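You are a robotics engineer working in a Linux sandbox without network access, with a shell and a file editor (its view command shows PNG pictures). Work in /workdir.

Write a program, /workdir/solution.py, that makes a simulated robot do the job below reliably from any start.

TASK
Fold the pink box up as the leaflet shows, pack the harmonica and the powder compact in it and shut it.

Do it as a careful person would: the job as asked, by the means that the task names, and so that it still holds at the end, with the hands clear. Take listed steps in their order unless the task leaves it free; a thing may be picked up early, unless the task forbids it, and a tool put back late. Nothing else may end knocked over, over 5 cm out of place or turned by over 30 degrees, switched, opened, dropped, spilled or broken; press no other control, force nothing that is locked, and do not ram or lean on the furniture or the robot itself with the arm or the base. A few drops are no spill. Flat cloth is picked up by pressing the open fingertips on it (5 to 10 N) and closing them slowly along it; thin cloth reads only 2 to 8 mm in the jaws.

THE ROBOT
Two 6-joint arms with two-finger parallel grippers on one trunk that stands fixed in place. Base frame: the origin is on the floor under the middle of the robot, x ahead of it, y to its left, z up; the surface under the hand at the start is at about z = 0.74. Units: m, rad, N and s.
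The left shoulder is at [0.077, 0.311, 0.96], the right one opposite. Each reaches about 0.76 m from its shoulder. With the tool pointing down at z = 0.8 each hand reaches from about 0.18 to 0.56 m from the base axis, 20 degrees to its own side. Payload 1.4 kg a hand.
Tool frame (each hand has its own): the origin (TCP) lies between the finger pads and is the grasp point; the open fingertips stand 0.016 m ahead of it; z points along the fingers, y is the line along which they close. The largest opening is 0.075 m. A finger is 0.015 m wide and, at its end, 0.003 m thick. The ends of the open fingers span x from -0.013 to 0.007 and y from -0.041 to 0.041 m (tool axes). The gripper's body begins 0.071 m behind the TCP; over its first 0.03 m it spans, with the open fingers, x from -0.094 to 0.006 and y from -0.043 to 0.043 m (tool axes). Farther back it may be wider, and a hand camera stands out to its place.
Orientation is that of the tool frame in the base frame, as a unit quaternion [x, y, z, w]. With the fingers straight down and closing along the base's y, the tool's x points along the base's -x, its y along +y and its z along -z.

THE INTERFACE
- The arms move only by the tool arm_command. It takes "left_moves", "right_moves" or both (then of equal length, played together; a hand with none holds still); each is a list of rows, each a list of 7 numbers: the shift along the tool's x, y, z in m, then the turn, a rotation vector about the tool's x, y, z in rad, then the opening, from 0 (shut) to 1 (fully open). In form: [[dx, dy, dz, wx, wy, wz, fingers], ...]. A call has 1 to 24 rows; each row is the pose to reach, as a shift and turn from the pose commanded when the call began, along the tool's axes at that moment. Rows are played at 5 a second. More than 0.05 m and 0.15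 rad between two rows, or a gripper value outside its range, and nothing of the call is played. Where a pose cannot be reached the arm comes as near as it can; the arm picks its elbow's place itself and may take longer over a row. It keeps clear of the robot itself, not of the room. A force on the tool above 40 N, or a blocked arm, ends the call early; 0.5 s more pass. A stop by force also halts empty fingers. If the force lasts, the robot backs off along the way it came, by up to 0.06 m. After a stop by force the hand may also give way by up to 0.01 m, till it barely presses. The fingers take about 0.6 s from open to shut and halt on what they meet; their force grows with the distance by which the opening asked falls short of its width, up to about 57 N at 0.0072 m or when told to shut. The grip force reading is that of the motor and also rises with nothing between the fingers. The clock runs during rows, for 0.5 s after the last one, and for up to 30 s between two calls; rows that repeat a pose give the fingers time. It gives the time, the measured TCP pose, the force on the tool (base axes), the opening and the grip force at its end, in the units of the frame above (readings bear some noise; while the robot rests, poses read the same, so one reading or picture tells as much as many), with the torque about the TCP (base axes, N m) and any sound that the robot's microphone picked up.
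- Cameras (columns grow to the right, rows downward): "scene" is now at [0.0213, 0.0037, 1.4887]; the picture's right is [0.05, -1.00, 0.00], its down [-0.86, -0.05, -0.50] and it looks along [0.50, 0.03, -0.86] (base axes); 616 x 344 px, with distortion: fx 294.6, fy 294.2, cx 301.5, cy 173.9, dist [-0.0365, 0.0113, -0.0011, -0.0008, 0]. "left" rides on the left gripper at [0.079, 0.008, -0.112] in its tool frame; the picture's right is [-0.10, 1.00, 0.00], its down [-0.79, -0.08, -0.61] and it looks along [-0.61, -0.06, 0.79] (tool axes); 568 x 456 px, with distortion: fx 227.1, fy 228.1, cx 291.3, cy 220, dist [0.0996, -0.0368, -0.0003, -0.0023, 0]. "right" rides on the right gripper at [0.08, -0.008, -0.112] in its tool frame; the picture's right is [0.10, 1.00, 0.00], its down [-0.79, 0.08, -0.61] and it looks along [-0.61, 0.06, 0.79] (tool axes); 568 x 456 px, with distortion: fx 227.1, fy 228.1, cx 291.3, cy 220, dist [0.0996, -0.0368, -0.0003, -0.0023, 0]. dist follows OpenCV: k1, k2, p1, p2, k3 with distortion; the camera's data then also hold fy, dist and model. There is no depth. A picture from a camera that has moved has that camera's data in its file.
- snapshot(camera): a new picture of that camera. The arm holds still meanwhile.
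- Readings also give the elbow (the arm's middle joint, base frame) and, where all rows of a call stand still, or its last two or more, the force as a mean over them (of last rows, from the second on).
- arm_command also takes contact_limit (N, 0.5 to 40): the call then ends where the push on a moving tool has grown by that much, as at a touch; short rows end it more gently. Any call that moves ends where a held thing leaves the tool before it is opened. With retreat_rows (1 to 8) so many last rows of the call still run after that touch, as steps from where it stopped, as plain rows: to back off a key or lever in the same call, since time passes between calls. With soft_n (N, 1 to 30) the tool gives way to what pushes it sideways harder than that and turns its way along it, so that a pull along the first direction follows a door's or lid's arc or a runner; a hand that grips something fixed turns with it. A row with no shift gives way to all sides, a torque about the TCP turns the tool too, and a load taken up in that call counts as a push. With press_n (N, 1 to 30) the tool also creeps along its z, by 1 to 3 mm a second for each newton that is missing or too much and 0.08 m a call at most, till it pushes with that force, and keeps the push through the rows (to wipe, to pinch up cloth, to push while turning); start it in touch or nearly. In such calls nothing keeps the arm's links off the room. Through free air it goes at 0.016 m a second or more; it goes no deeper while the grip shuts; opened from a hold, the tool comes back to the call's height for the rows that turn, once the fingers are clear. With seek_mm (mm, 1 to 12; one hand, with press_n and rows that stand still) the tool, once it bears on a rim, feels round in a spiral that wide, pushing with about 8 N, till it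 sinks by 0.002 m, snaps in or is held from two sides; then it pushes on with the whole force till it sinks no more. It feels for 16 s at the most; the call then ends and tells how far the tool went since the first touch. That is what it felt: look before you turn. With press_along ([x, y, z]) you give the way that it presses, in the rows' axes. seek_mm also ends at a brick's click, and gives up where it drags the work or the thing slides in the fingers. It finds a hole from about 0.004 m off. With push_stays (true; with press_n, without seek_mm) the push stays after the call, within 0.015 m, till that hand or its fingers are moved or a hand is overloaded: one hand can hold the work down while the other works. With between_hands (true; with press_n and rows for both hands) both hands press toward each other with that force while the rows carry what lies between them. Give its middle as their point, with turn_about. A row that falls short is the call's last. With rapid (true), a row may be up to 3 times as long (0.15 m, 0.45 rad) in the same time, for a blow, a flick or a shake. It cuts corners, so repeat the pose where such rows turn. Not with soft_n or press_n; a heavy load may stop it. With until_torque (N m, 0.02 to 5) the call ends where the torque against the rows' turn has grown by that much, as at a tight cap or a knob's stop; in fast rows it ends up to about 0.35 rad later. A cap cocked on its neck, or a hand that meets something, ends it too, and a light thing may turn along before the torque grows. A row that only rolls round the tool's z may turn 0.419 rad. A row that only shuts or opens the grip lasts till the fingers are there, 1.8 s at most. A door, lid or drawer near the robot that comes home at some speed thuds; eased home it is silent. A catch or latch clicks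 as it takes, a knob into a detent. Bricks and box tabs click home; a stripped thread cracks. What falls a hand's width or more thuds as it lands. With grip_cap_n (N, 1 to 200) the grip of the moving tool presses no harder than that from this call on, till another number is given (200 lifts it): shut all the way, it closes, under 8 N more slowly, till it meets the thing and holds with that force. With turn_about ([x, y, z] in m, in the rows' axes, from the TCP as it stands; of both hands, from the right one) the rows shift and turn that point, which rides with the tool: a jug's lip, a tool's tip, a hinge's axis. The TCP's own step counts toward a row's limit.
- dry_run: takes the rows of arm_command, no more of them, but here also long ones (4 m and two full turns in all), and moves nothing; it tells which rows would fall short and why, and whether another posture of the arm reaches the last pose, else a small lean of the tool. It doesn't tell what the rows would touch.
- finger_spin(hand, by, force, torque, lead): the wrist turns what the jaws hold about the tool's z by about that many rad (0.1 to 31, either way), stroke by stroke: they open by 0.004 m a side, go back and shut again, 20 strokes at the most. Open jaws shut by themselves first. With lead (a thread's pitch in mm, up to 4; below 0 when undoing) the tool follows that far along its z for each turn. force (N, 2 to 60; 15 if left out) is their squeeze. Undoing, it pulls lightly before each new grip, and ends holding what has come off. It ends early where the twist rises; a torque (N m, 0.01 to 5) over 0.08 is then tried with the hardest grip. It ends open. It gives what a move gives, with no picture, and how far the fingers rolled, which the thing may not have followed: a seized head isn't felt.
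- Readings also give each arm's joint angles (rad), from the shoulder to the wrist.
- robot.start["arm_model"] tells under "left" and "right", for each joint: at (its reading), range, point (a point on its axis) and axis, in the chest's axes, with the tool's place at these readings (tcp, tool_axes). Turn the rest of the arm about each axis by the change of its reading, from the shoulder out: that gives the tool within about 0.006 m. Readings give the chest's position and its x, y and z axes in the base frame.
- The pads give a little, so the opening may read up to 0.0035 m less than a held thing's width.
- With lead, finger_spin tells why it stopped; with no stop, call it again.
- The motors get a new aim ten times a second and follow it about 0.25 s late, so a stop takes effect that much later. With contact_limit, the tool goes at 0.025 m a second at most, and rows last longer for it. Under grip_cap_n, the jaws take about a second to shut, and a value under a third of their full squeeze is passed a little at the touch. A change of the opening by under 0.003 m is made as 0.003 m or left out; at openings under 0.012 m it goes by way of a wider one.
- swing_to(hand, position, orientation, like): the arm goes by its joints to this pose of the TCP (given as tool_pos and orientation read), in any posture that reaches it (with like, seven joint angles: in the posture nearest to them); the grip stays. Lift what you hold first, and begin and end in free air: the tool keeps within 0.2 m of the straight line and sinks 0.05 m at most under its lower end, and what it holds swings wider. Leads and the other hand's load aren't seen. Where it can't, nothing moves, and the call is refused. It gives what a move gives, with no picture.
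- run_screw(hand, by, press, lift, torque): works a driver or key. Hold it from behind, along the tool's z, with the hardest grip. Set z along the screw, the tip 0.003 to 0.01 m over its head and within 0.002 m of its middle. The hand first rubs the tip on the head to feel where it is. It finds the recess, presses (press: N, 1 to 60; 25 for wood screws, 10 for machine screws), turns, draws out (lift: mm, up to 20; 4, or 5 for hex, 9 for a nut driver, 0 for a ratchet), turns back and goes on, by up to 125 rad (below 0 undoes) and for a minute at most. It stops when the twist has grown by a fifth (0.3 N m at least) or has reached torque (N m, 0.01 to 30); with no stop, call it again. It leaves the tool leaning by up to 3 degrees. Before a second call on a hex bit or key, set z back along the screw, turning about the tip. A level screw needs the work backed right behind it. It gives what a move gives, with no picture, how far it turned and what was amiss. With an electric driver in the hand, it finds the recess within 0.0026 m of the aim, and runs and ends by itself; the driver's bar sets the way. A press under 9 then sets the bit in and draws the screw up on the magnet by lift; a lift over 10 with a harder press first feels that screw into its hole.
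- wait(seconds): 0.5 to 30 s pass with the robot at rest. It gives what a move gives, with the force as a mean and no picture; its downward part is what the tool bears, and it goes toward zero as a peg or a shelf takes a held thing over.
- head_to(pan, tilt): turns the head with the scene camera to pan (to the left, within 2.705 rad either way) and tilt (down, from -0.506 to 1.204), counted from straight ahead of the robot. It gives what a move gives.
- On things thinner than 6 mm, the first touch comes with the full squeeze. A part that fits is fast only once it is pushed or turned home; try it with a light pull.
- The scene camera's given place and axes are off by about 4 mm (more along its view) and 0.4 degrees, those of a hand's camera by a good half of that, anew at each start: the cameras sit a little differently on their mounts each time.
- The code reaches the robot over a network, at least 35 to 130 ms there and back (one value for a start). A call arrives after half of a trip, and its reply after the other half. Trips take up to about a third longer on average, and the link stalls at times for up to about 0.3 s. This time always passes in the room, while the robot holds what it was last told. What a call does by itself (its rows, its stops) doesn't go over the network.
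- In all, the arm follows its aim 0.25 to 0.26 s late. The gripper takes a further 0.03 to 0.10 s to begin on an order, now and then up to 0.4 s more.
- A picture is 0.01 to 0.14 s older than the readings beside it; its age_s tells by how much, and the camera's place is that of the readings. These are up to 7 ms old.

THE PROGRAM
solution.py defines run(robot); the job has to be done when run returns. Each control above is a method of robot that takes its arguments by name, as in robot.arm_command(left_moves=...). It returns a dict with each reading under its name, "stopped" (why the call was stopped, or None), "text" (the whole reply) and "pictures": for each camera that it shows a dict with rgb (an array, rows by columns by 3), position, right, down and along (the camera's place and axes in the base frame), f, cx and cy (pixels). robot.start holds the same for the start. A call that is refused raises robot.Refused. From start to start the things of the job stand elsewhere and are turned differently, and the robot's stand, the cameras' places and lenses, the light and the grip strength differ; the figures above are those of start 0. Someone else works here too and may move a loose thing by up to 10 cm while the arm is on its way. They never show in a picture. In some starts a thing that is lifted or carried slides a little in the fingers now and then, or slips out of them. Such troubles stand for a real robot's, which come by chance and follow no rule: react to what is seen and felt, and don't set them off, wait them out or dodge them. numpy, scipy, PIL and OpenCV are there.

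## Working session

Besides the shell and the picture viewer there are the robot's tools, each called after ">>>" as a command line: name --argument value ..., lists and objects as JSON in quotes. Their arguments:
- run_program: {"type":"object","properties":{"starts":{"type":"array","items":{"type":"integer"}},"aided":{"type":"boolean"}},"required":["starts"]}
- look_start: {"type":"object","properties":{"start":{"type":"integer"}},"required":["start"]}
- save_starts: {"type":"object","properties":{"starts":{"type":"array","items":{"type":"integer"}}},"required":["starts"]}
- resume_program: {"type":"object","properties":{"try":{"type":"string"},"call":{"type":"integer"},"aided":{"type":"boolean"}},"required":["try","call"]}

Start 0 reads:
clock: 0.0
left_tool_pos: [0.263, 0.4635, 0.9774]
left_orientation: [-0.003, 1.0, 0.006, 0.0]
left_force: [0.0, 0.1, 1.3]
left_wrist_torque: [0.0, -0.01, -0.01]
left_finger_gap: 0.075
left_grip_force: 0.1
left_joint angles: [-0.581, 0.086, 0.0, 1.747, 1.302, 1.581, -0.576]
left_elbow: [0.096, 0.3229, 1.223]
right_tool_pos: [0.3027, -0.1396, 0.9956]
right_orientation: [0.0, 1.0, 0.005, 0.001]
right_force: [0.8, -0.1, 0.0]
right_wrist_torque: [0.0, -0.01, 0.01]
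right_finger_gap: 0.075
right_grip_force: 0.1
right_joint angles: [0.506, 0.213, 0.0, 1.527, 1.396, 1.562, 0.506]
right_elbow: [0.1261, -0.2631, 1.218]
chest position: [-0.0001, -0.0, 0.9599]
chest axes: [[1.0, -0.0002, 0.0], [0.0002, 1.0, 0.0], [0.0, 0.0, 1.0]]
head pan, tilt: [0.056, 1.045]
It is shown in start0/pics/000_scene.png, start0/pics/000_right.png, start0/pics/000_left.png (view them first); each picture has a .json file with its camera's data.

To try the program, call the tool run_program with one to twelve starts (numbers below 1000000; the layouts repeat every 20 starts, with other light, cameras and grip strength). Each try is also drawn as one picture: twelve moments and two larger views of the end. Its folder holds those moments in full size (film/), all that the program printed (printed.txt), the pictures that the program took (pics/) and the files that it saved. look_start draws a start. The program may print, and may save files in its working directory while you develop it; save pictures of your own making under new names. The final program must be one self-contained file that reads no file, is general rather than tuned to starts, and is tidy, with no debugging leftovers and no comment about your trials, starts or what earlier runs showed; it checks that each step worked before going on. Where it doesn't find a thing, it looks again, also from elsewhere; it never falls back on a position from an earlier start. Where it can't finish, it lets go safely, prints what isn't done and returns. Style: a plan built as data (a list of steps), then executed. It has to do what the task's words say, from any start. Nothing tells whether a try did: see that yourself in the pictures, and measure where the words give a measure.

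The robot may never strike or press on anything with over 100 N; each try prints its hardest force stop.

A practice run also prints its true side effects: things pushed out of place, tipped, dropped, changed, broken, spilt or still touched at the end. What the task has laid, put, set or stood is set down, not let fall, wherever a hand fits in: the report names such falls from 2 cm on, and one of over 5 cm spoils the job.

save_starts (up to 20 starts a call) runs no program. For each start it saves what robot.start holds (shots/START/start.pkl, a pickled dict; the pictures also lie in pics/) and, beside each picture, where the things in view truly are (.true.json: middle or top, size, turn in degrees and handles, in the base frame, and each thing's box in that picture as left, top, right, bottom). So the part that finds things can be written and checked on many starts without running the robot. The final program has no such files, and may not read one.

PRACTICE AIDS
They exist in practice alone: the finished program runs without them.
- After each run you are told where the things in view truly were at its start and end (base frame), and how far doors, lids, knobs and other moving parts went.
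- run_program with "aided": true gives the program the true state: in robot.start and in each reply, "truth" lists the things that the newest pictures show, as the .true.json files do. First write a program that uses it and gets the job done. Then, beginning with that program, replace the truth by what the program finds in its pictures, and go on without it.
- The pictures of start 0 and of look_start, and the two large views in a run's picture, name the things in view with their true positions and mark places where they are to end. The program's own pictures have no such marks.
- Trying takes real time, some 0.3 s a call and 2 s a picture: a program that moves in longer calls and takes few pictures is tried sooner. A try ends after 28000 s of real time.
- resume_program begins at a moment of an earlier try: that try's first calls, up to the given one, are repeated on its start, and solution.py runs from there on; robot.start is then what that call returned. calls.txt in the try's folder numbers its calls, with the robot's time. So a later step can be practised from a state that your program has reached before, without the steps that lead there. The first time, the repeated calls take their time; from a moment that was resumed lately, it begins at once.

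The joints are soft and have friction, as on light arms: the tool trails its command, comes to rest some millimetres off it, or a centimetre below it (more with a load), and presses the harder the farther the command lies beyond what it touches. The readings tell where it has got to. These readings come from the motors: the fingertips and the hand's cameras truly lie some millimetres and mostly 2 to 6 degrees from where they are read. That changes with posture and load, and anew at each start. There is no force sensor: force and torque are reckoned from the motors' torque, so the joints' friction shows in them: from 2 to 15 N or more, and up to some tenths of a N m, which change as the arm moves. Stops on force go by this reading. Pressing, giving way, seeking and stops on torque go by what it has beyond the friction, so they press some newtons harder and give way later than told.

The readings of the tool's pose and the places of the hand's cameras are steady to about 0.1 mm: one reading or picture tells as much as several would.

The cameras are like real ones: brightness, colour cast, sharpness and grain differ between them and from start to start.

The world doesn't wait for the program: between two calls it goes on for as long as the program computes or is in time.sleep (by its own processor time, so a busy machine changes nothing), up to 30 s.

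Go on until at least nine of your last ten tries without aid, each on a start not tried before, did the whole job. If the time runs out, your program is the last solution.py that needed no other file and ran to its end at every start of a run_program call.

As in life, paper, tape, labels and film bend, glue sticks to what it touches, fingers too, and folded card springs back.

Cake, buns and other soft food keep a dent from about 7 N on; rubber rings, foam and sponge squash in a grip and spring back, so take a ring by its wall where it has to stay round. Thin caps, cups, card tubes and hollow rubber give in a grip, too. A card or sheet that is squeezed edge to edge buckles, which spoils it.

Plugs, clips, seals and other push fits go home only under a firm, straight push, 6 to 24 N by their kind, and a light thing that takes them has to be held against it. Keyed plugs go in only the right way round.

```bash
cd /workdir; ls -laR . | head -60; cat start0/pics/*.json; nproc; free -g; python3 -V; python3 -c "import cv2, scipy, numpy; print(cv2.__version__, scipy.__version__, numpy.__version__)"
```

```text
.:
total 16
drwxr-xr-x  4 agent agent 4096 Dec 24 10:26 .
drwxr-xr-x 22 root  root  4096 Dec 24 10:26 ..
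drwxr-xr-x  2 agent agent 4096 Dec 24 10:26 pics
drwxr-xr-x  3 agent agent 4096 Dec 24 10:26 start0

./pics:
total 8
drwxr-xr-x 2 agent agent 4096 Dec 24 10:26 .
drwxr-xr-x 4 agent agent 4096 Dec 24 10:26 ..

./start0:
total 12
drwxr-xr-x 3 agent agent 4096 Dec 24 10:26 .
drwxr-xr-x 4 agent agent 4096 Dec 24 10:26 ..
drwxr-xr-x 2 agent agent 4096 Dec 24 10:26 pics

./start0/pics:
total 1040
drwxr-xr-x 2 agent agent   4096 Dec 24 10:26 .
drwxr-xr-x 3 agent agent   4096 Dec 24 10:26 ..
-rw-r--r-- 1 agent agent    277 Jan  1  1970 000_left.json
-rw-r--r-- 1 agent agent 348026 Jan  1  1970 000_left.png
-rw-r--r-- 1 agent agent    279 Jan  1  1970 000_right.json
-rw-r--r-- 1 agent agent 336881 Jan  1  1970 000_right.png
-rw-r--r-- 1 agent agent    278 Jan  1  1970 000_scene.json
-rw-r--r-- 1 agent agent 352971 Jan  1  1970 000_scene.png
{"position": [0.1837, 0.4696, 1.0896], "right": [0.0936, 0.9956, 0.0104], "down": [0.7875, -0.0804, 0.611], "along": [0.6091, -0.049, -0.7916], "f": 227.1, "cx": 291.3, "cy": 220.0, "fy": 228.1, "dist": [0.0996, -0.0368, -0.0003, -0.0023, 0], "model": "radial", "age_s": 0.106}{"position": [0.2229, -0.1484, 1.1066], "right": [-0.0971, 0.9953, 0.0089], "down": [0.7864, 0.0712, 0.6136], "along": [0.6101, 0.0666, -0.7895], "f": 227.1, "cx": 291.3, "cy": 220.0, "fy": 228.1, "dist": [0.0996, -0.0368, -0.0003, -0.0023, 0], "model": "radial", "age_s": 0.113}{"position": [0.0213, 0.0037, 1.4887], "right": [0.0547, -0.9985, 0.0], "down": [-0.8635, -0.0473, -0.5021], "along": [0.5013, 0.0275, -0.8648], "f": 294.6, "cx": 301.5, "cy": 173.9, "fy": 294.2, "dist": [-0.0365, 0.0113, -0.0011, -0.0008, 0], "model": "radial", "age_s": 0.101}2
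               total        used        free      shared  buff/cache   available
Mem:               3           0           3           0           0           3
Swap:              0           0           0
Python 3.13.15
4.12.0 1.16.1 2.3.5
```

View /workdir/start0/pics/000_scene.png

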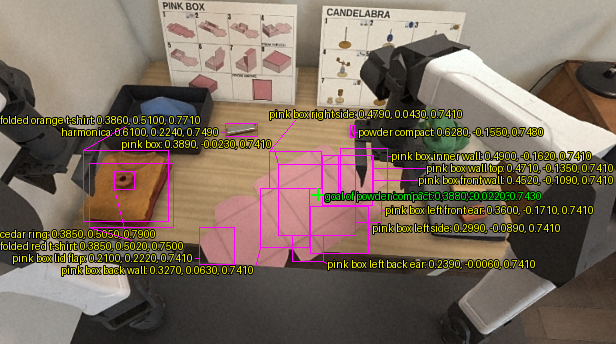

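View /workdir/start0/pics/000_right.png

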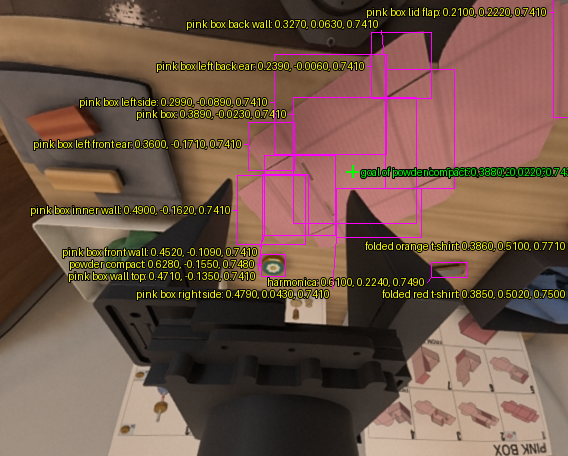

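View /workdir/start0/pics/000_left.png

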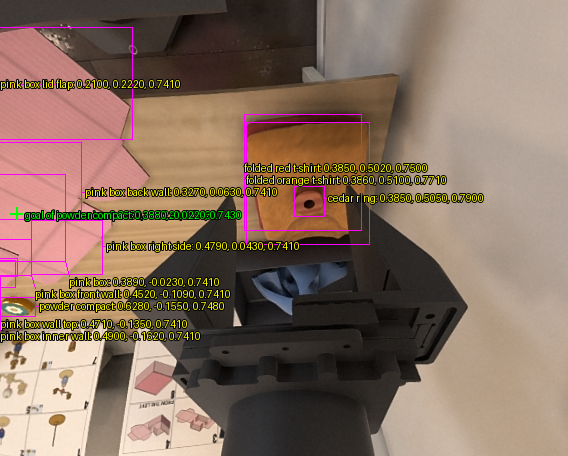

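>>> save_starts --starts '[0,1,2,3,4,5,6,7,8,9,10,11,12,13,14,15,16,17,18,19]'

```text
shots/0: start.pkl, pics/000_scene.true.json, pics/000_right.true.json, pics/000_left.true.json
shots/1: start.pkl, pics/000_scene.true.json, pics/000_right.true.json, pics/000_left.true.json
shots/2: start.pkl, pics/000_scene.true.json, pics/000_right.true.json, pics/000_left.true.json
shots/3: start.pkl, pics/000_scene.true.json, pics/000_right.true.json, pics/000_left.true.json
shots/4: start.pkl, pics/000_scene.true.json, pics/000_right.true.json, pics/000_left.true.json
shots/5: start.pkl, pics/000_scene.true.json, pics/000_right.true.json, pics/000_left.true.json
shots/6: start.pkl, pics/000_scene.true.json, pics/000_right.true.json, pics/000_left.true.json
shots/7: start.pkl, pics/000_scene.true.json, pics/000_right.true.json, pics/000_left.true.json
shots/8: start.pkl, pics/000_scene.true.json, pics/000_right.true.json, pics/000_left.true.json
shots/9: start.pkl, pics/000_scene.true.json, pics/000_right.true.json, pics/000_left.true.json
shots/10: start.pkl, pics/000_scene.true.json, pics/000_right.true.json, pics/000_left.true.json
shots/11: start.pkl, pics/000_scene.true.json, pics/000_right.true.json, pics/000_left.true.json
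shots/12: start.pkl, pics/000_scene.true.json, pics/000_right.true.json, pics/000_left.true.json
shots/13: start.pkl, pics/000_scene.true.json, pics/000_right.true.json, pics/000_left.true.json
shots/14: start.pkl, pics/000_scene.true.json, pics/000_right.true.json, pics/000_left.true.json
shots/15: start.pkl, pics/000_scene.true.json, pics/000_right.true.json, pics/000_left.true.json
shots/16: start.pkl, pics/000_scene.true.json, pics/000_right.true.json, pics/000_left.true.json
shots/17: start.pkl, pics/000_scene.true.json, pics/000_right.true.json, pics/000_left.true.json
shots/18: start.pkl, pics/000_scene.true.json, pics/000_right.true.json, pics/000_left.true.json
shots/19: start.pkl, pics/000_scene.true.json, pics/000_right.true.json, pics/000_left.true.json
```

```bash
cd /workdir; ls shots/0 shots/0/pics; cat shots/0/pics/000_scene.true.json; python3 -c "
import pickle
d=pickle.load(open('shots/0/start.pkl','rb'))
for k,v in d.items():
    if k=='pictures':
        for c,p in v.items(): print(c,{a:(b if a!='rgb' else b.shape) for a,b in p.items()})
    else: print(k,':',v)
"
```

```text
shots/0:
pics
start.pkl

shots/0/pics:
000_left.json
000_left.png
000_left.true.json
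000_right.json
000_right.png
000_right.true.json
000_scene.json
000_scene.png
000_scene.true.json
{"time_s": 0.0, "things": [{"name": "pink box", "centre": [0.389, -0.023, 0.741], "size": [0.163, 0.153, 0.003], "yaw": 36.0, "tilt": 0, "foot_top_z": [0.74, 0.743], "box": [278, 164, 355, 235]}, {"name": "harmonica", "centre": [0.61, 0.224, 0.749], "size": [0.102, 0.027, 0.019], "yaw": -73.0, "tilt": 0, "foot_top_z": [0.74, 0.759], "box": [225, 123, 257, 136]}, {"name": "pink box inside", "top": [0.388, -0.022, 0.743], "size": [0.136, 0.116], "yaw": 36.0}, {"name": "powder compact", "centre": [0.628, -0.155, 0.748], "size": [0.056, 0.056, 0.017], "yaw": -79.0, "tilt": 0, "foot_top_z": [0.74, 0.757], "box": [350, 125, 354, 137]}, {"name": "cedar ring", "centre": [0.385, 0.505, 0.79], "size": [0.048, 0.048, 0.016], "yaw": -81.0, "tilt": 0, "foot_top_z": [0.782, 0.798], "box": [114, 171, 134, 189]}, {"name": "folded orange t-shirt", "centre": [0.386, 0.51, 0.771], "size": [0.189, 0.229, 0.021], "yaw": -89.0, "tilt": 0, "foot_top_z": [0.761, 0.782], "box": [83, 150, 168, 221]}, {"name": "pink box left side", "centre": [0.299, -0.089, 0.741], "moves": "turns", "axis": [-0.59, 0.81, 0.0], "pivot": [0.323, -0.071, 0.741], "now": 0.0, "shut_open": [90.0, 0.0], "box": [310, 206, 368, 253]}, {"name": "folded red t-shirt", "centre": [0.385, 0.502, 0.75], "size": [0.189, 0.229, 0.021], "yaw": -91.0, "tilt": 0, "foot_top_z": [0.738, 0.762], "box": [89, 163, 173, 227]}, {"name": "pink box left front ear", "centre": [0.36, -0.171, 0.741], "handles": [[0.383, -0.183, 0.741]], "moves": "turns", "axis": [-0.81, -0.59, 0.0], "pivot": [0.342, -0.148, 0.741], "now": -0.0, "shut_open": [90.0, 0.0], "box": [355, 197, 381, 222]}, {"name": "pink box left back ear", "centre": [0.239, -0.006, 0.741],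 "handles": [[0.235, 0.019, 0.741]], "moves": "turns", "axis": [0.81, 0.59, 0.0], "pivot": [0.256, -0.03, 0.741], "now": 0.0, "shut_open": [90.0, 0.0], "box": [292, 235, 323, 261]}, {"name": "pink box front wall", "centre": [0.452, -0.109, 0.741], "moves": "turns", "axis": [-0.81, -0.59, 0.0], "pivot": [0.434, -0.085, 0.741], "now": -0.0, "shut_open": [90.0, 0.0], "box": [322, 155, 372, 205]}, {"name": "pink box wall top", "centre": [0.471, -0.135, 0.741], "moves": "turns", "axis": [-0.81, -0.59, 0.0], "pivot": [0.469, -0.133, 0.741], "now": -0.0, "shut_open": [90.0, 0.0], "box": [338, 155, 373, 194]}, {"name": "pink box inner wall", "centre": [0.49, -0.162, 0.741], "handles": [[0.503, -0.179, 0.741]], "moves": "turns", "axis": [-0.81, -0.59, 0.0], "pivot": [0.473, -0.138, 0.741], "now": -0.0, "shut_open": [90.0, 0.0], "box": [340, 148, 387, 193]}, {"name": "pink box back wall", "centre": [0.327, 0.063, 0.741], "moves": "turns", "axis": [0.81, 0.59, 0.0], "pivot": [0.344, 0.039, 0.741], "now": -0.0, "shut_open": [90.0, 0.0], "box": [260, 188, 309, 247]}, {"name": "pink box lid flap", "centre": [0.21, 0.222, 0.741], "handles": [[0.2, 0.237, 0.741]], "moves": "turns", "axis": [0.81, 0.59, 0.0], "pivot": [0.225, 0.202, 0.741], "now": 0.0, "shut_open": [90.0, 0.0], "box": [199, 227, 234, 264]}, {"name": "pink box right side", "centre": [0.479, 0.043, 0.741], "moves": "turns", "axis": [0.59, -0.81, 0.0], "pivot": [0.455, 0.025, 0.741], "now": -0.0, "shut_open": [90.0, 0.0], "box": [269, 151, 321, 188]}]}stopped : None
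text : clock: 0.0
left_tool_pos: [0.263, 0.4635, 0.9774]
left_orientation: [-0.003, 1.0, 0.006, 0.0]
left_force: [0.0, 0.1, 1.3]
left_wrist_torque: [0.0, -0.01, -0.01]
left_finger_gap: 0.075
left_grip_force: 0.1
left_joint angles: [-0.581, 0.086, 0.0, 1.747, 1.302, 1.581, -0.576]
left_elbow: [0.096, 0.3229, 1.223]
right_tool_pos: [0.3027, -0.1396, 0.9956]
right_orientation: [0.0, 1.0, 0.005, 0.001]
right_force: [0.8, -0.1, 0.0]
right_wrist_torque: [0.0, -0.01, 0.01]
right_finger_gap: 0.075
right_grip_force: 0.1
right_joint angles: [0.506, 0.213, 0.0, 1.527, 1.396, 1.562, 0.506]
right_elbow: [0.1261, -0.2631, 1.218]
chest position: [-0.0001, -0.0, 0.9599]
chest axes: [[1.0, -0.0002, 0.0], [0.0002, 1.0, 0.0], [0.0, 0.0, 1.0]]
head pan, tilt: [0.056, 1.045]
clock : 0.0
left_tool_pos : [0.263, 0.4635, 0.9774]
left_orientation : [-0.003, 1.0, 0.006, 0.0]
left_force : [0.0, 0.1, 1.3]
left_wrist_torque : [0.0, -0.01, -0.01]
left_finger_gap : 0.075
left_grip_force : 0.1
left_joint angles : [-0.581, 0.086, 0.0, 1.747, 1.302, 1.581, -0.576]
left_elbow : [0.096, 0.3229, 1.223]
right_tool_pos : [0.3027, -0.1396, 0.9956]
right_orientation : [0.0, 1.0, 0.005, 0.001]
right_force : [0.8, -0.1, 0.0]
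right_wrist_torque : [0.0, -0.01, 0.01]
right_finger_gap : 0.075
right_grip_force : 0.1
right_joint angles : [0.506, 0.213, 0.0, 1.527, 1.396, 1.562, 0.506]
right_elbow : [0.1261, -0.2631, 1.218]
chest position : [-0.0001, -0.0, 0.9599]
chest axes : [[1.0, -0.0002, 0.0], [0.0002, 1.0, 0.0], [0.0, 0.0, 1.0]]
head pan, tilt : [0.056, 1.045]
scene {'position': array([0.0213, 0.0037, 1.4887]), 'right': array([ 0.0547, -0.9985,  0.    ]), 'down': array([-0.8635, -0.0473, -0.5021]), 'along': array([ 0.5013,  0.0275, -0.8648]), 'f': 294.6, 'cx': 301.5, 'cy': 173.9, 'fy': 294.2, 'dist': array([-0.0365,  0.0113, -0.0011, -0.0008,  0.    ]), 'model': 'radial', 'age_s': 0.101, 'rgb': (344, 616, 3)}
right {'position': array([ 0.2229, -0.1484,  1.1066]), 'right': array([-0.0971,  0.9953,  0.0089]), 'down': array([0.7864, 0.0712, 0.6136]), 'along': array([ 0.6101,  0.0666, -0.7895]), 'f': 227.1, 'cx': 291.3, 'cy': 220.0, 'fy': 228.1, 'dist': array([ 0.0996, -0.0368, -0.0003, -0.0023,  0.    ]), 'model': 'radial', 'age_s': 0.113, 'rgb': (456, 568, 3)}
left {'position': array([0.1837, 0.4696, 1.0896]), 'right': array([0.0936, 0.9956, 0.0104]), 'down': array([ 0.7875, -0.0804,  0.611 ]), 'along': array([ 0.6091, -0.049 , -0.7916]), 'f': 227.1, 'cx': 291.3, 'cy': 220.0, 'fy': 228.1, 'dist': array([ 0.0996, -0.0368, -0.0003, -0.0023,  0.    ]), 'model': 'radial', 'age_s': 0.106, 'rgb': (456, 568, 3)}
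arm_model : {'left': {'at': [-0.58085, 0.08604, 0.0, 1.7469, 1.30254, 1.58092, -0.57613], 'range': [[-2.58309, 3.01942], [-1.53589, 2.05949], [0.0, 0.0], [0.03491, 3.05433], [-1.53589, 1.53589], [0.03491, 3.10669], [-2.05949, 2.05949]], 'point': [[0.06, 0.3, -0.0409], [0.0767, 0.311, 0.0], [0.0767, 0.311, 0.0], [0.0957, 0.3234, 0.263], [0.3065, 0.4618, 0.2575], [0.3399, 0.4837, 0.1837], [0.3069, 0.4625, 0.1482]], 'axis': [[0.0, 0.0, -1.0], [-0.5487, 0.836, 0.0], [0.0, 0.0, 0.0], [-0.5487, 0.836, 0.0], [-0.5487, 0.836, 0.0], [0.836, 0.5487, 0.0061], [0.0004, -0.0118, 0.9999]], 'slides': [False, False, False, False, False, False, False], 'tcp': [0.2628, 0.4638, 0.0172], 'tool_axes': [[-1.0, -0.0047, 0.0004], [-0.0046, 0.9999, 0.0118], [-0.0004, 0.0118, -0.9999]]}, 'right': {'at': [0.50632, 0.21206, 0.0, 1.52786, 1.39574, 1.56224, 0.50597], 'range': [[-2.58309, 3.01942], [-1.53589, 2.05949], [0.0, 0.0], [0.03491, 3.05433], [-1.53589, 1.53589], [0.03491, 3.10669], [-2.05949, 2.05949]], 'point': [[0.06, -0.3, -0.0409], [0.0775, -0.2903, 0.0], [0.0775, -0.2903, 0.0], [0.1261, -0.2633, 0.2581], [0.3461, -0.1413, 0.2759], [0.3811, -0.122, 0.2022], [0.3466, -0.1408, 0.1667]], 'axis': [[0.0, 0.0, 1.0], [-0.4849, 0.8746, 0.0], [0.0, 0.0, 0.0], [-0.4849, 0.8746, 0.0], [-0.4849, 0.8746, 0.0], [-0.8746, -0.4849, -0.0059], [0.001, 0.0103, -0.9999]], 'slides': [False, False, False, False, False, False, False], 'tcp': [0.3027, -0.1394, 0.0356], 'tool_axes': [[-1.0, -0.0002, -0.001], [-0.0003, 0.9999, 0.0103], [0.001, 0.0103, -0.9999]]}}
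```

```bash
cd /workdir; mkdir -p v; python3 -c "
from PIL import Image
for g in range(2):
    W=Image.new('RGB',(616*3,344*4))
    for i in range(10):
        W.paste(Image.open(f'shots/{g*10+i}/pics/000_scene.png'),(616*(i%3),344*(i//3)))
    W.save(f'v/all{g}.png')
"
```

```text
(no output)
```

View /workdir/v/all0.png

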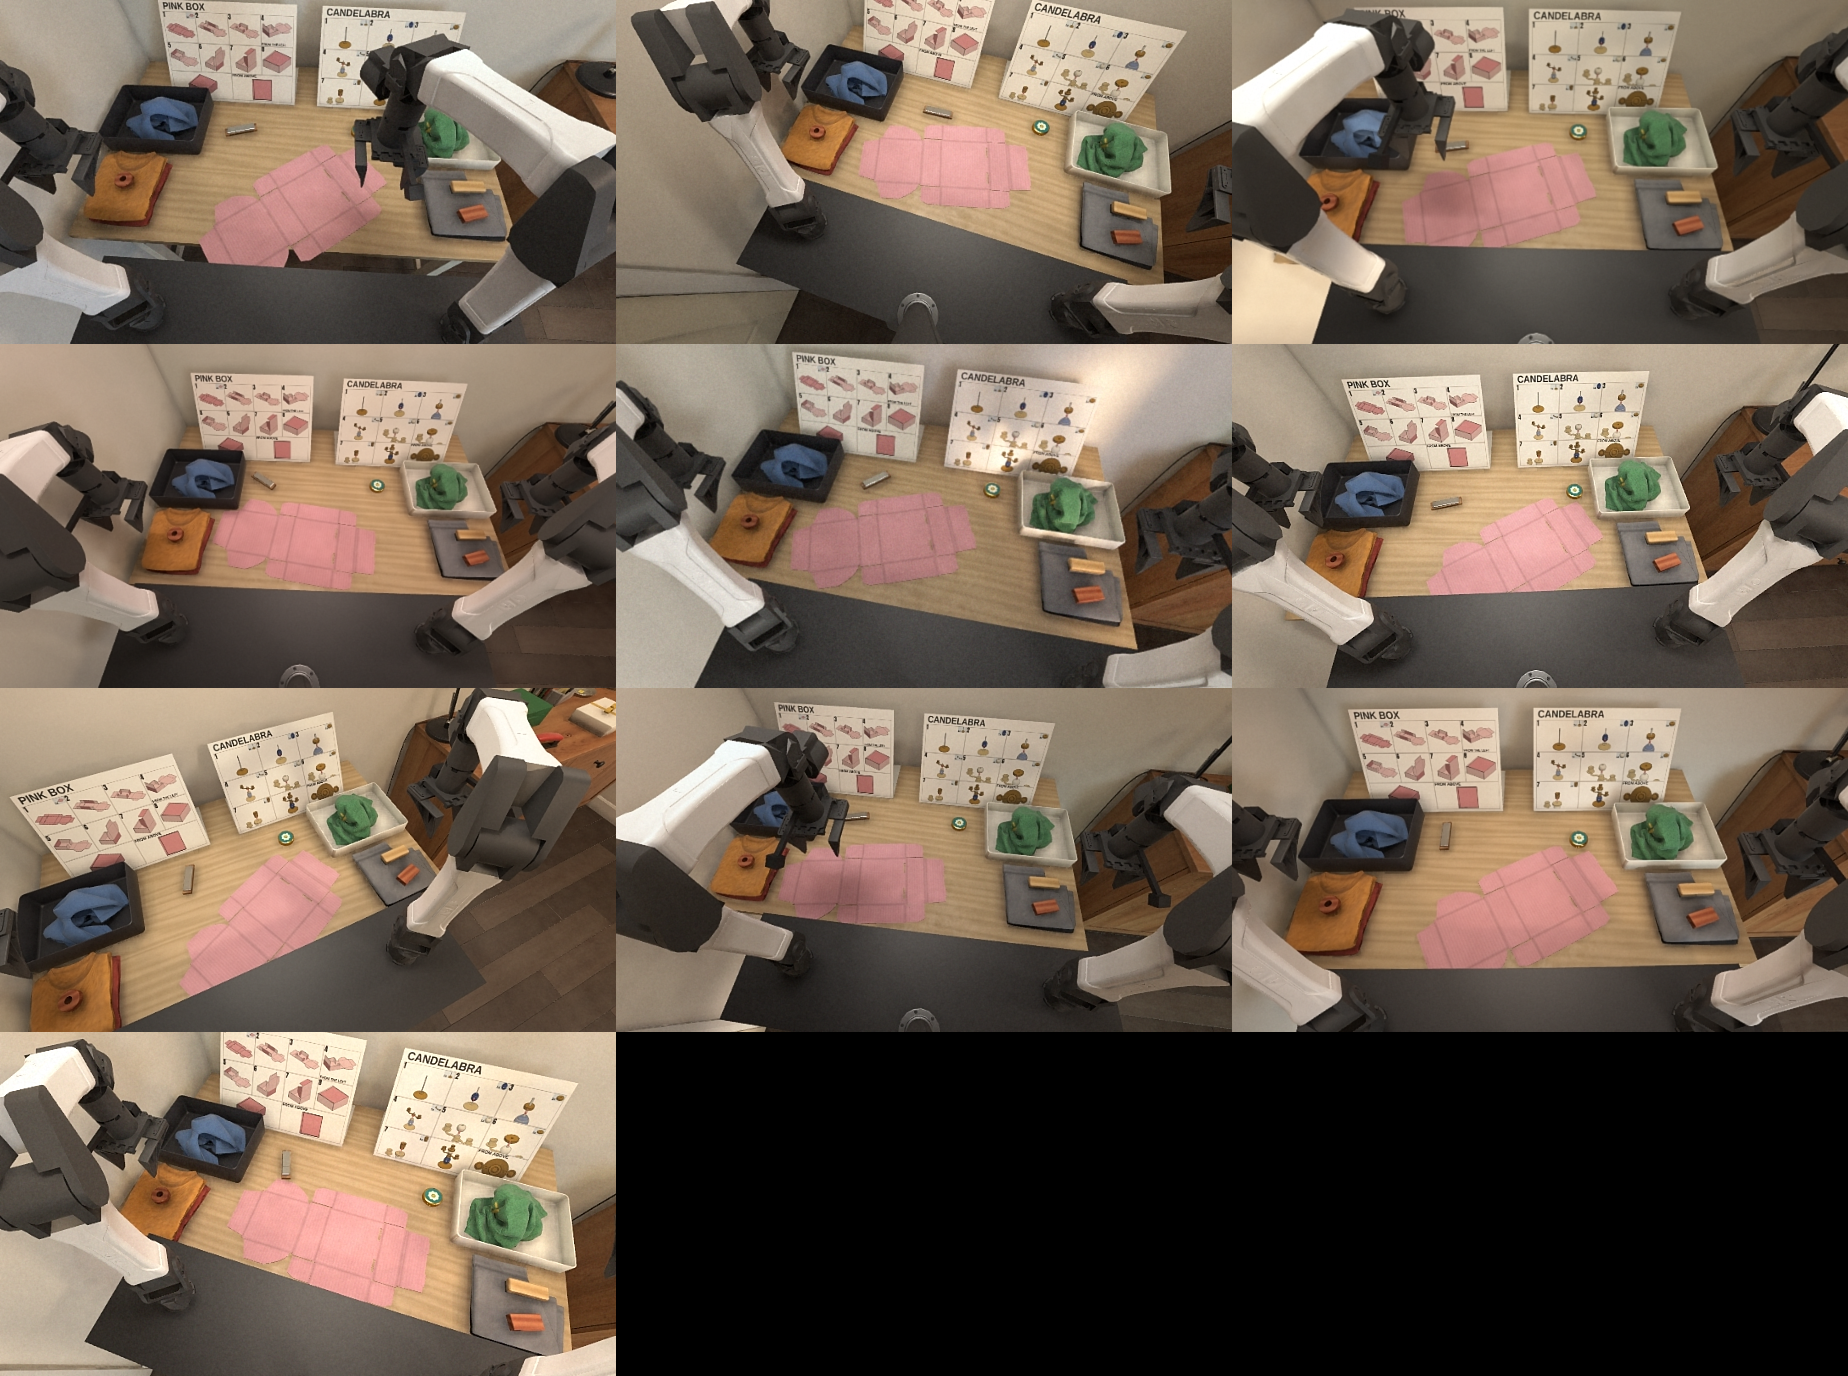

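View /workdir/v/all1.png

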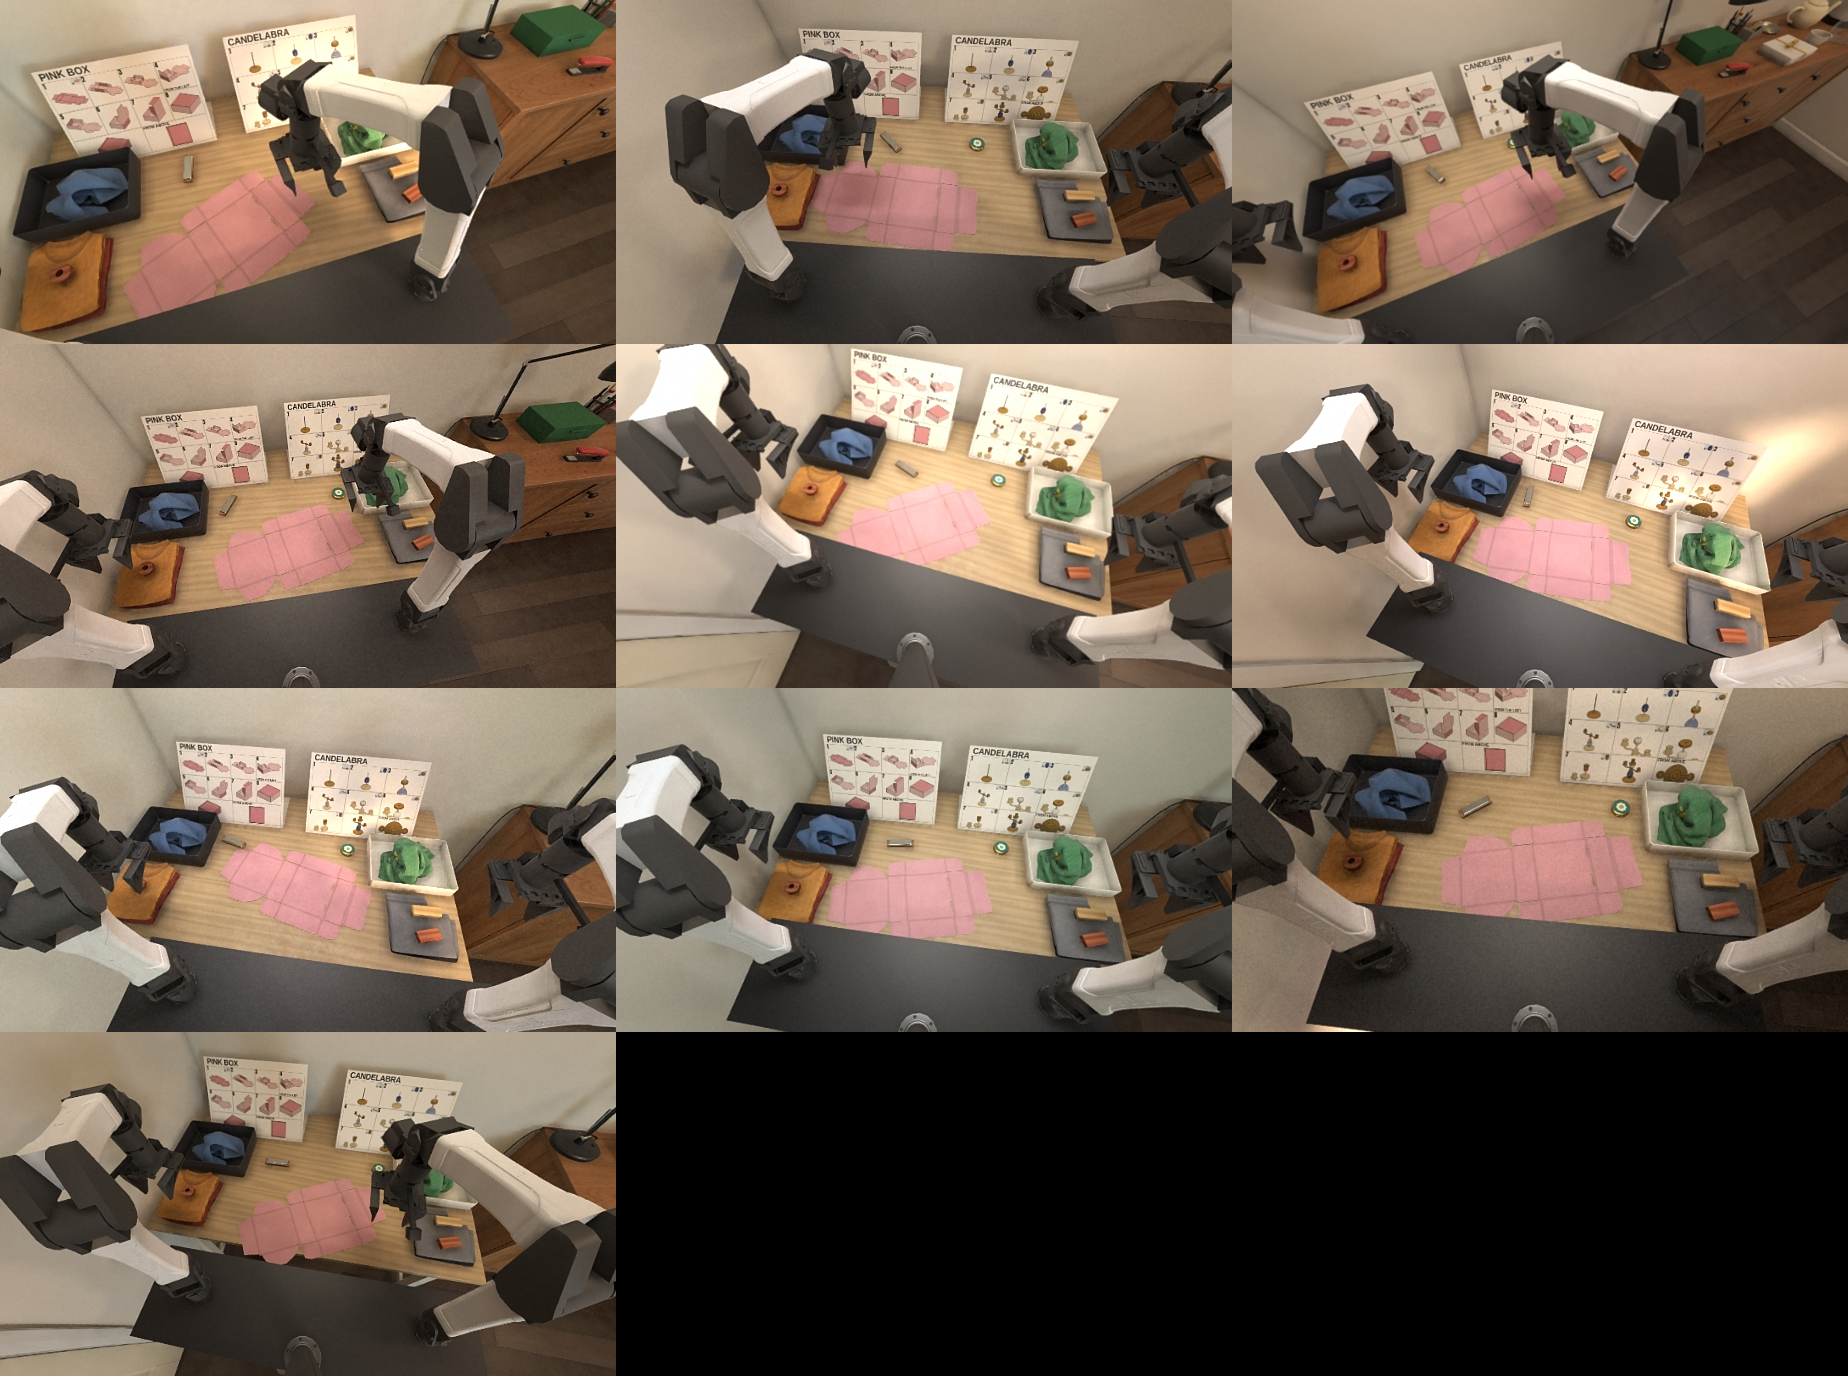

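```bash
cd /workdir; python3 -c "
import json,pickle,numpy as np
parts={}
for s in range(20):
    th={}
    for c in ['scene','left','right']:
        for t in json.load(open(f'shots/{s}/pics/000_{c}.true.json'))['things']: th[t['name']]=t
    d=pickle.load(open(f'shots/{s}/start.pkl','rb'))
    b=th['pink box']
    print(s,b['centre'],b['size'],b['yaw'],'| H',th.get('harmonica',{}).get('centre'),th.get('harmonica',{}).get('yaw'),'| C',th.get('powder compact',{}).get('centre'), d['left_tool_pos'],d['right_tool_pos'],d['head pan, tilt'], d['pictures']['scene']['position'],d['pictures']['scene']['f'])
    ax=np.array(th['pink box back wall']['axis']) if 'pink box back wall' in th else None
    y=np.radians(b['yaw']); R=np.array([[np.cos(y),np.sin(y),0],[-np.sin(y),np.cos(y),0],[0,0,1]])
    for n,t in th.items():
        if n.startswith('pink box ') and 'pivot' in t:
            parts.setdefault(n,[]).append(np.r_[R@(np.array(t['centre'])-b['centre']),R@(np.array(t['pivot'])-b['centre']),R@np.array(t['axis']), (R@(np.array(t['handles'][0])-b['centre'])) if 'handles' in t else [0,0,0], t['shut_open']])
    names=set(th)
np.set_printoptions(precision=4,suppress=True,linewidth=200)
for n,v in parts.items(): print(n,len(v),np.mean(v,0), np.std(v,0).max())
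print(names)
"
python3 -c "
from PIL import Image
im=Image.open('shots/10/pics/000_scene.png').crop((20,35,230,175)).resize((1680,1120),Image.LANCZOS); im.save('v/leaf.png')"
```

```text
0 [0.389, -0.023, 0.741] [0.163, 0.153, 0.003] 36.0 | H [0.61, 0.224, 0.749] -73.0 | C [0.628, -0.155, 0.748] [0.263, 0.4635, 0.9774] [0.3027, -0.1396, 0.9956] [0.056, 1.045] [0.0213 0.0037 1.4887] 294.6
1 [0.393, -0.014, 0.741] [0.163, 0.153, 0.003] 14.0 | H [0.552, 0.121, 0.749] 92.0 | C [0.6, -0.224, 0.748] [0.3413, 0.5054, 0.9543] [0.2522, -0.4772, 1.0187] [0.309, 1.169] [0.0099 0.0179 1.4808] 259.7
2 [0.351, 0.049, 0.741] [0.163, 0.153, 0.003] 17.0 | H [0.492, 0.267, 0.749] 100.0 | C [0.555, -0.123, 0.748] [0.3177, 0.2357, 0.992] [0.2843, -0.4332, 1.003] [0.021, 1.089] [1.8400e-02 1.3000e-03 1.4858e+00] 286.5
3 [0.347, -0.032, 0.741] [0.163, 0.153, 0.003] -8.0 | H [0.588, 0.159, 0.749] -125.0 | C [0.582, -0.267, 0.748] [0.2765, 0.4444, 0.9521] [0.3056, -0.5477, 0.9546] [0.033, 1.068] [0.0199 0.0022 1.4871] 245.9
4 [0.399, 0.114, 0.741] [0.163, 0.153, 0.003] 19.0 | H [0.577, 0.249, 0.749] 132.0 | C [0.606, -0.133, 0.748] [0.2789, 0.5707, 0.9543] [0.2884, -0.4206, 0.9821] [0.176, 1.025] [0.0217 0.0121 1.4901] 282.7
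5 [0.324, -0.017, 0.741] [0.163, 0.153, 0.003] 27.0 | H [0.487, 0.274, 0.749] -79.0 | C [0.518, -0.156, 0.748] [0.3198, 0.5355, 0.9541] [0.335, -0.5127, 0.9542] [-0.047, 1.065] [ 0.02   -0.0031  1.4874] 261.7
6 [0.325, -0.097, 0.741] [0.163, 0.153, 0.003] 26.0 | H [0.525, 0.135, 0.749] 163.0 | C [0.547, -0.206, 0.748] [0.2875, 0.4246, 1.0019] [0.2304, -0.4944, 1.0188] [-0.424, 1.019] [ 0.0169 -0.0284  1.4903] 267.8
7 [0.341, 0.164, 0.741] [0.163, 0.153, 0.003] 8.0 | H [0.581, 0.31, 0.749] -76.0 | C [0.593, -0.073, 0.748] [0.287, 0.2686, 1.0009] [0.3045, -0.3923, 0.9499] [0.113, 1.073] [0.0191 0.0074 1.4868] 250.4
8 [0.368, -0.034, 0.741] [0.163, 0.153, 0.003] 27.0 | H [0.581, 0.255, 0.749] -178.0 | C [0.563, -0.15, 0.748] [0.3275, 0.5276, 0.9543] [0.2644, -0.4639, 0.9812] [-0.017, 1.016] [ 2.3400e-02 -1.1000e-03  1.4906e+00] 301.0
9 [0.331, -0.015, 0.741] [0.163, 0.153, 0.003] 0.0 | H [0.513, 0.227, 0.749] 18.0 | C [0.532, -0.206, 0.748] [0.2656, 0.4665, 0.9546] [0.327, -0.5232, 0.9549] [0.309, 1.077] [0.0162 0.0198 1.4866] 301.6
10 [0.351, 0.054, 0.741] [0.163, 0.153, 0.003] 23.0 | H [0.589, 0.187, 0.749] -7.0 | C [0.608, -0.156, 0.748] [0.3068, 0.5473, 0.9539] [0.3104, -0.1222, 0.9529] [-0.293, 1.018] [ 0.0203 -0.0201  1.4905] 285.0
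11 [0.334, 0.03, 0.741] [0.163, 0.153, 0.003] -5.0 | H [0.569, 0.133, 0.749] 43.0 | C [0.578, -0.184, 0.748] [0.3482, 0.1887, 0.9537] [0.2663, -0.4594, 0.9819] [0.056, 1.061] [0.0202 0.0037 1.4876] 247.2
12 [0.345, -0.061, 0.741] [0.163, 0.153, 0.003] 7.0 | H [0.579, 0.163, 0.749] -152.0 | C [0.607, -0.176, 0.748] [0.3449, 0.4999, 0.955] [0.2885, -0.1695, 1.0032] [-0.391, 1.021] [ 0.0178 -0.0263  1.4903] 221.5
13 [0.373, -0.082, 0.741] [0.163, 0.153, 0.003] 12.0 | H [0.581, 0.203, 0.749] 152.0 | C [0.572, -0.249, 0.748] [0.2801, 0.442, 0.9512] [0.3666, -0.2541, 0.9527] [-0.155, 1.018] [ 0.0224 -0.0107  1.4905] 225.8
14 [0.357, 0.058, 0.741] [0.163, 0.153, 0.003] 36.0 | H [0.548, 0.211, 0.749] -113.0 | C [0.597, -0.151, 0.748] [0.2466, 0.4822, 1.0218] [0.2772, -0.4444, 0.9512] [0.278, 1.133] [0.013  0.0168 1.483 ] 226.7
15 [0.346, 0.005, 0.741] [0.163, 0.153, 0.003] 11.0 | H [0.534, 0.226, 0.749] -171.0 | C [0.552, -0.183, 0.748] [0.2579, 0.469, 0.9981] [0.3323, -0.5156, 0.9552] [0.326, 1.026] [0.0191 0.022  1.4899] 232.6
16 [0.419, 0.035, 0.741] [0.163, 0.153, 0.003] -14.0 | H [0.587, 0.359, 0.749] -105.0 | C [0.61, -0.089, 0.748] [0.2371, 0.4945, 0.9726] [0.2856, -0.4301, 0.9953] [0.138, 0.97] [0.0255 0.01   1.4939] 242.8
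17 [0.337, 0.015, 0.741] [0.163, 0.153, 0.003] 13.0 | H [0.53, 0.145, 0.749] -82.0 | C [0.559, -0.231, 0.748] [0.2689, 0.4581, 0.9976] [0.2586, -0.4702, 1.0099] [0.136, 1.04] [0.021  0.0092 1.4889] 241.3
18 [0.34, -0.044, 0.741] [0.163, 0.153, 0.003] 12.0 | H [0.511, 0.229, 0.749] -52.0 | C [0.546, -0.201, 0.748] [0.2693, 0.4582, 0.9797] [0.2575, -0.4724, 0.9523] [0.099, 1.138] [0.0151 0.0061 1.4819] 300.3
19 [0.399, -0.026, 0.741] [0.163, 0.153, 0.003] 26.0 | H [0.604, 0.217, 0.749] -88.0 | C [0.641, -0.204, 0.748] [0.2656, 0.4555, 0.9838] [0.2915, -0.163, 0.9768] [0.171, 1.068] [0.0188 0.0112 1.4871] 225.5
pink box left side 6 [-0.1112 -0.0002  0.     -0.0816 -0.      0.     -0.0004  1.0004  0.      0.      0.      0.     90.      0.    ] 0.005102426310184833
pink box left front ear 7 [-0.1106 -0.1029  0.     -0.1114 -0.0735  0.     -1.001  -0.0026  0.     -0.099  -0.1255  0.     90.      0.    ] 0.004384087824775676
pink box left back ear 7 [-0.1113  0.1025  0.     -0.1121  0.0728  0.      0.9999  0.0025  0.     -0.1001  0.1249  0.     90.      0.    ] 0.005970480973671281
pink box front wall 5 [ 0.0004 -0.1063  0.      0.0003 -0.0764  0.     -1.0008 -0.0023  0.      0.      0.      0.     90.      0.    ] 0.0031022881335551725
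pink box wall top 5 [ 0.0005 -0.1391  0.      0.0005 -0.1354  0.     -1.0008 -0.0023  0.      0.      0.      0.     90.      0.    ] 0.0031022881335551725
pink box inner wall 5 [ 0.0007 -0.1716  0.      0.0005 -0.1424  0.     -1.0008 -0.0023  0.      0.0007 -0.1927  0.     90.      0.    ] 0.0031022881335551725
pink box back wall 5 [-0.0005  0.1063  0.     -0.0004  0.0768  0.      1.0003  0.0019  0.      0.      0.      0.     90.      0.    ] 0.0063957478936457505
pink box lid flap 17 [-0.0003  0.3036  0.     -0.0004  0.2787  0.      1.0002  0.0003  0.     -0.0002  0.3217  0.     90.      0.    ] 0.005974458813801534
pink box right side 4 [ 0.1113  0.0008  0.      0.0816  0.0005  0.      0.0022 -1.      0.      0.      0.      0.     90.      0.    ] 0.007128563306686685
pink box right lid wing 6 [ 0.0987  0.2113  0.      0.0763  0.2077  0.      0.0024 -0.9987  0.      0.1195  0.2255  0.     90.      0.    ] 0.007430786730080491
pink box lid 7 [-0.0001  0.2074  0.     -0.0002  0.136   0.      0.9995  0.0012  0.      0.      0.      0.     90.      0.    ] 0.007497720679036957
pink box right back ear 3 [ 0.1106  0.1033  0.      0.1113  0.0736  0.      0.9993  0.0025  0.      0.1061  0.1259  0.     90.      0.    ] 0.008205519023515065
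pink box left lid wing 5 [-0.0995  0.2105  0.     -0.077   0.2074  0.      0.0002  0.9999  0.     -0.1204  0.2249  0.     90.      0.    ] 0.007536628328956182
pink box right front ear 3 [ 0.1116 -0.1015  0.      0.1123 -0.0726  0.     -1.     -0.0032  0.      0.1077 -0.1244  0.     90.      0.    ] 0.0037738501645007932
{'folded orange t-shirt', 'powder compact', 'pink box', 'harmonica', 'pink box left back ear', 'pink box left side', 'cedar ring', 'folded red t-shirt', 'pink box inner wall', 'pink box lid flap', 'pink box left front ear', 'pink box wall top', 'pink box back wall', 'pink box inside', 'pink box front wall', 'cedar block'}
```

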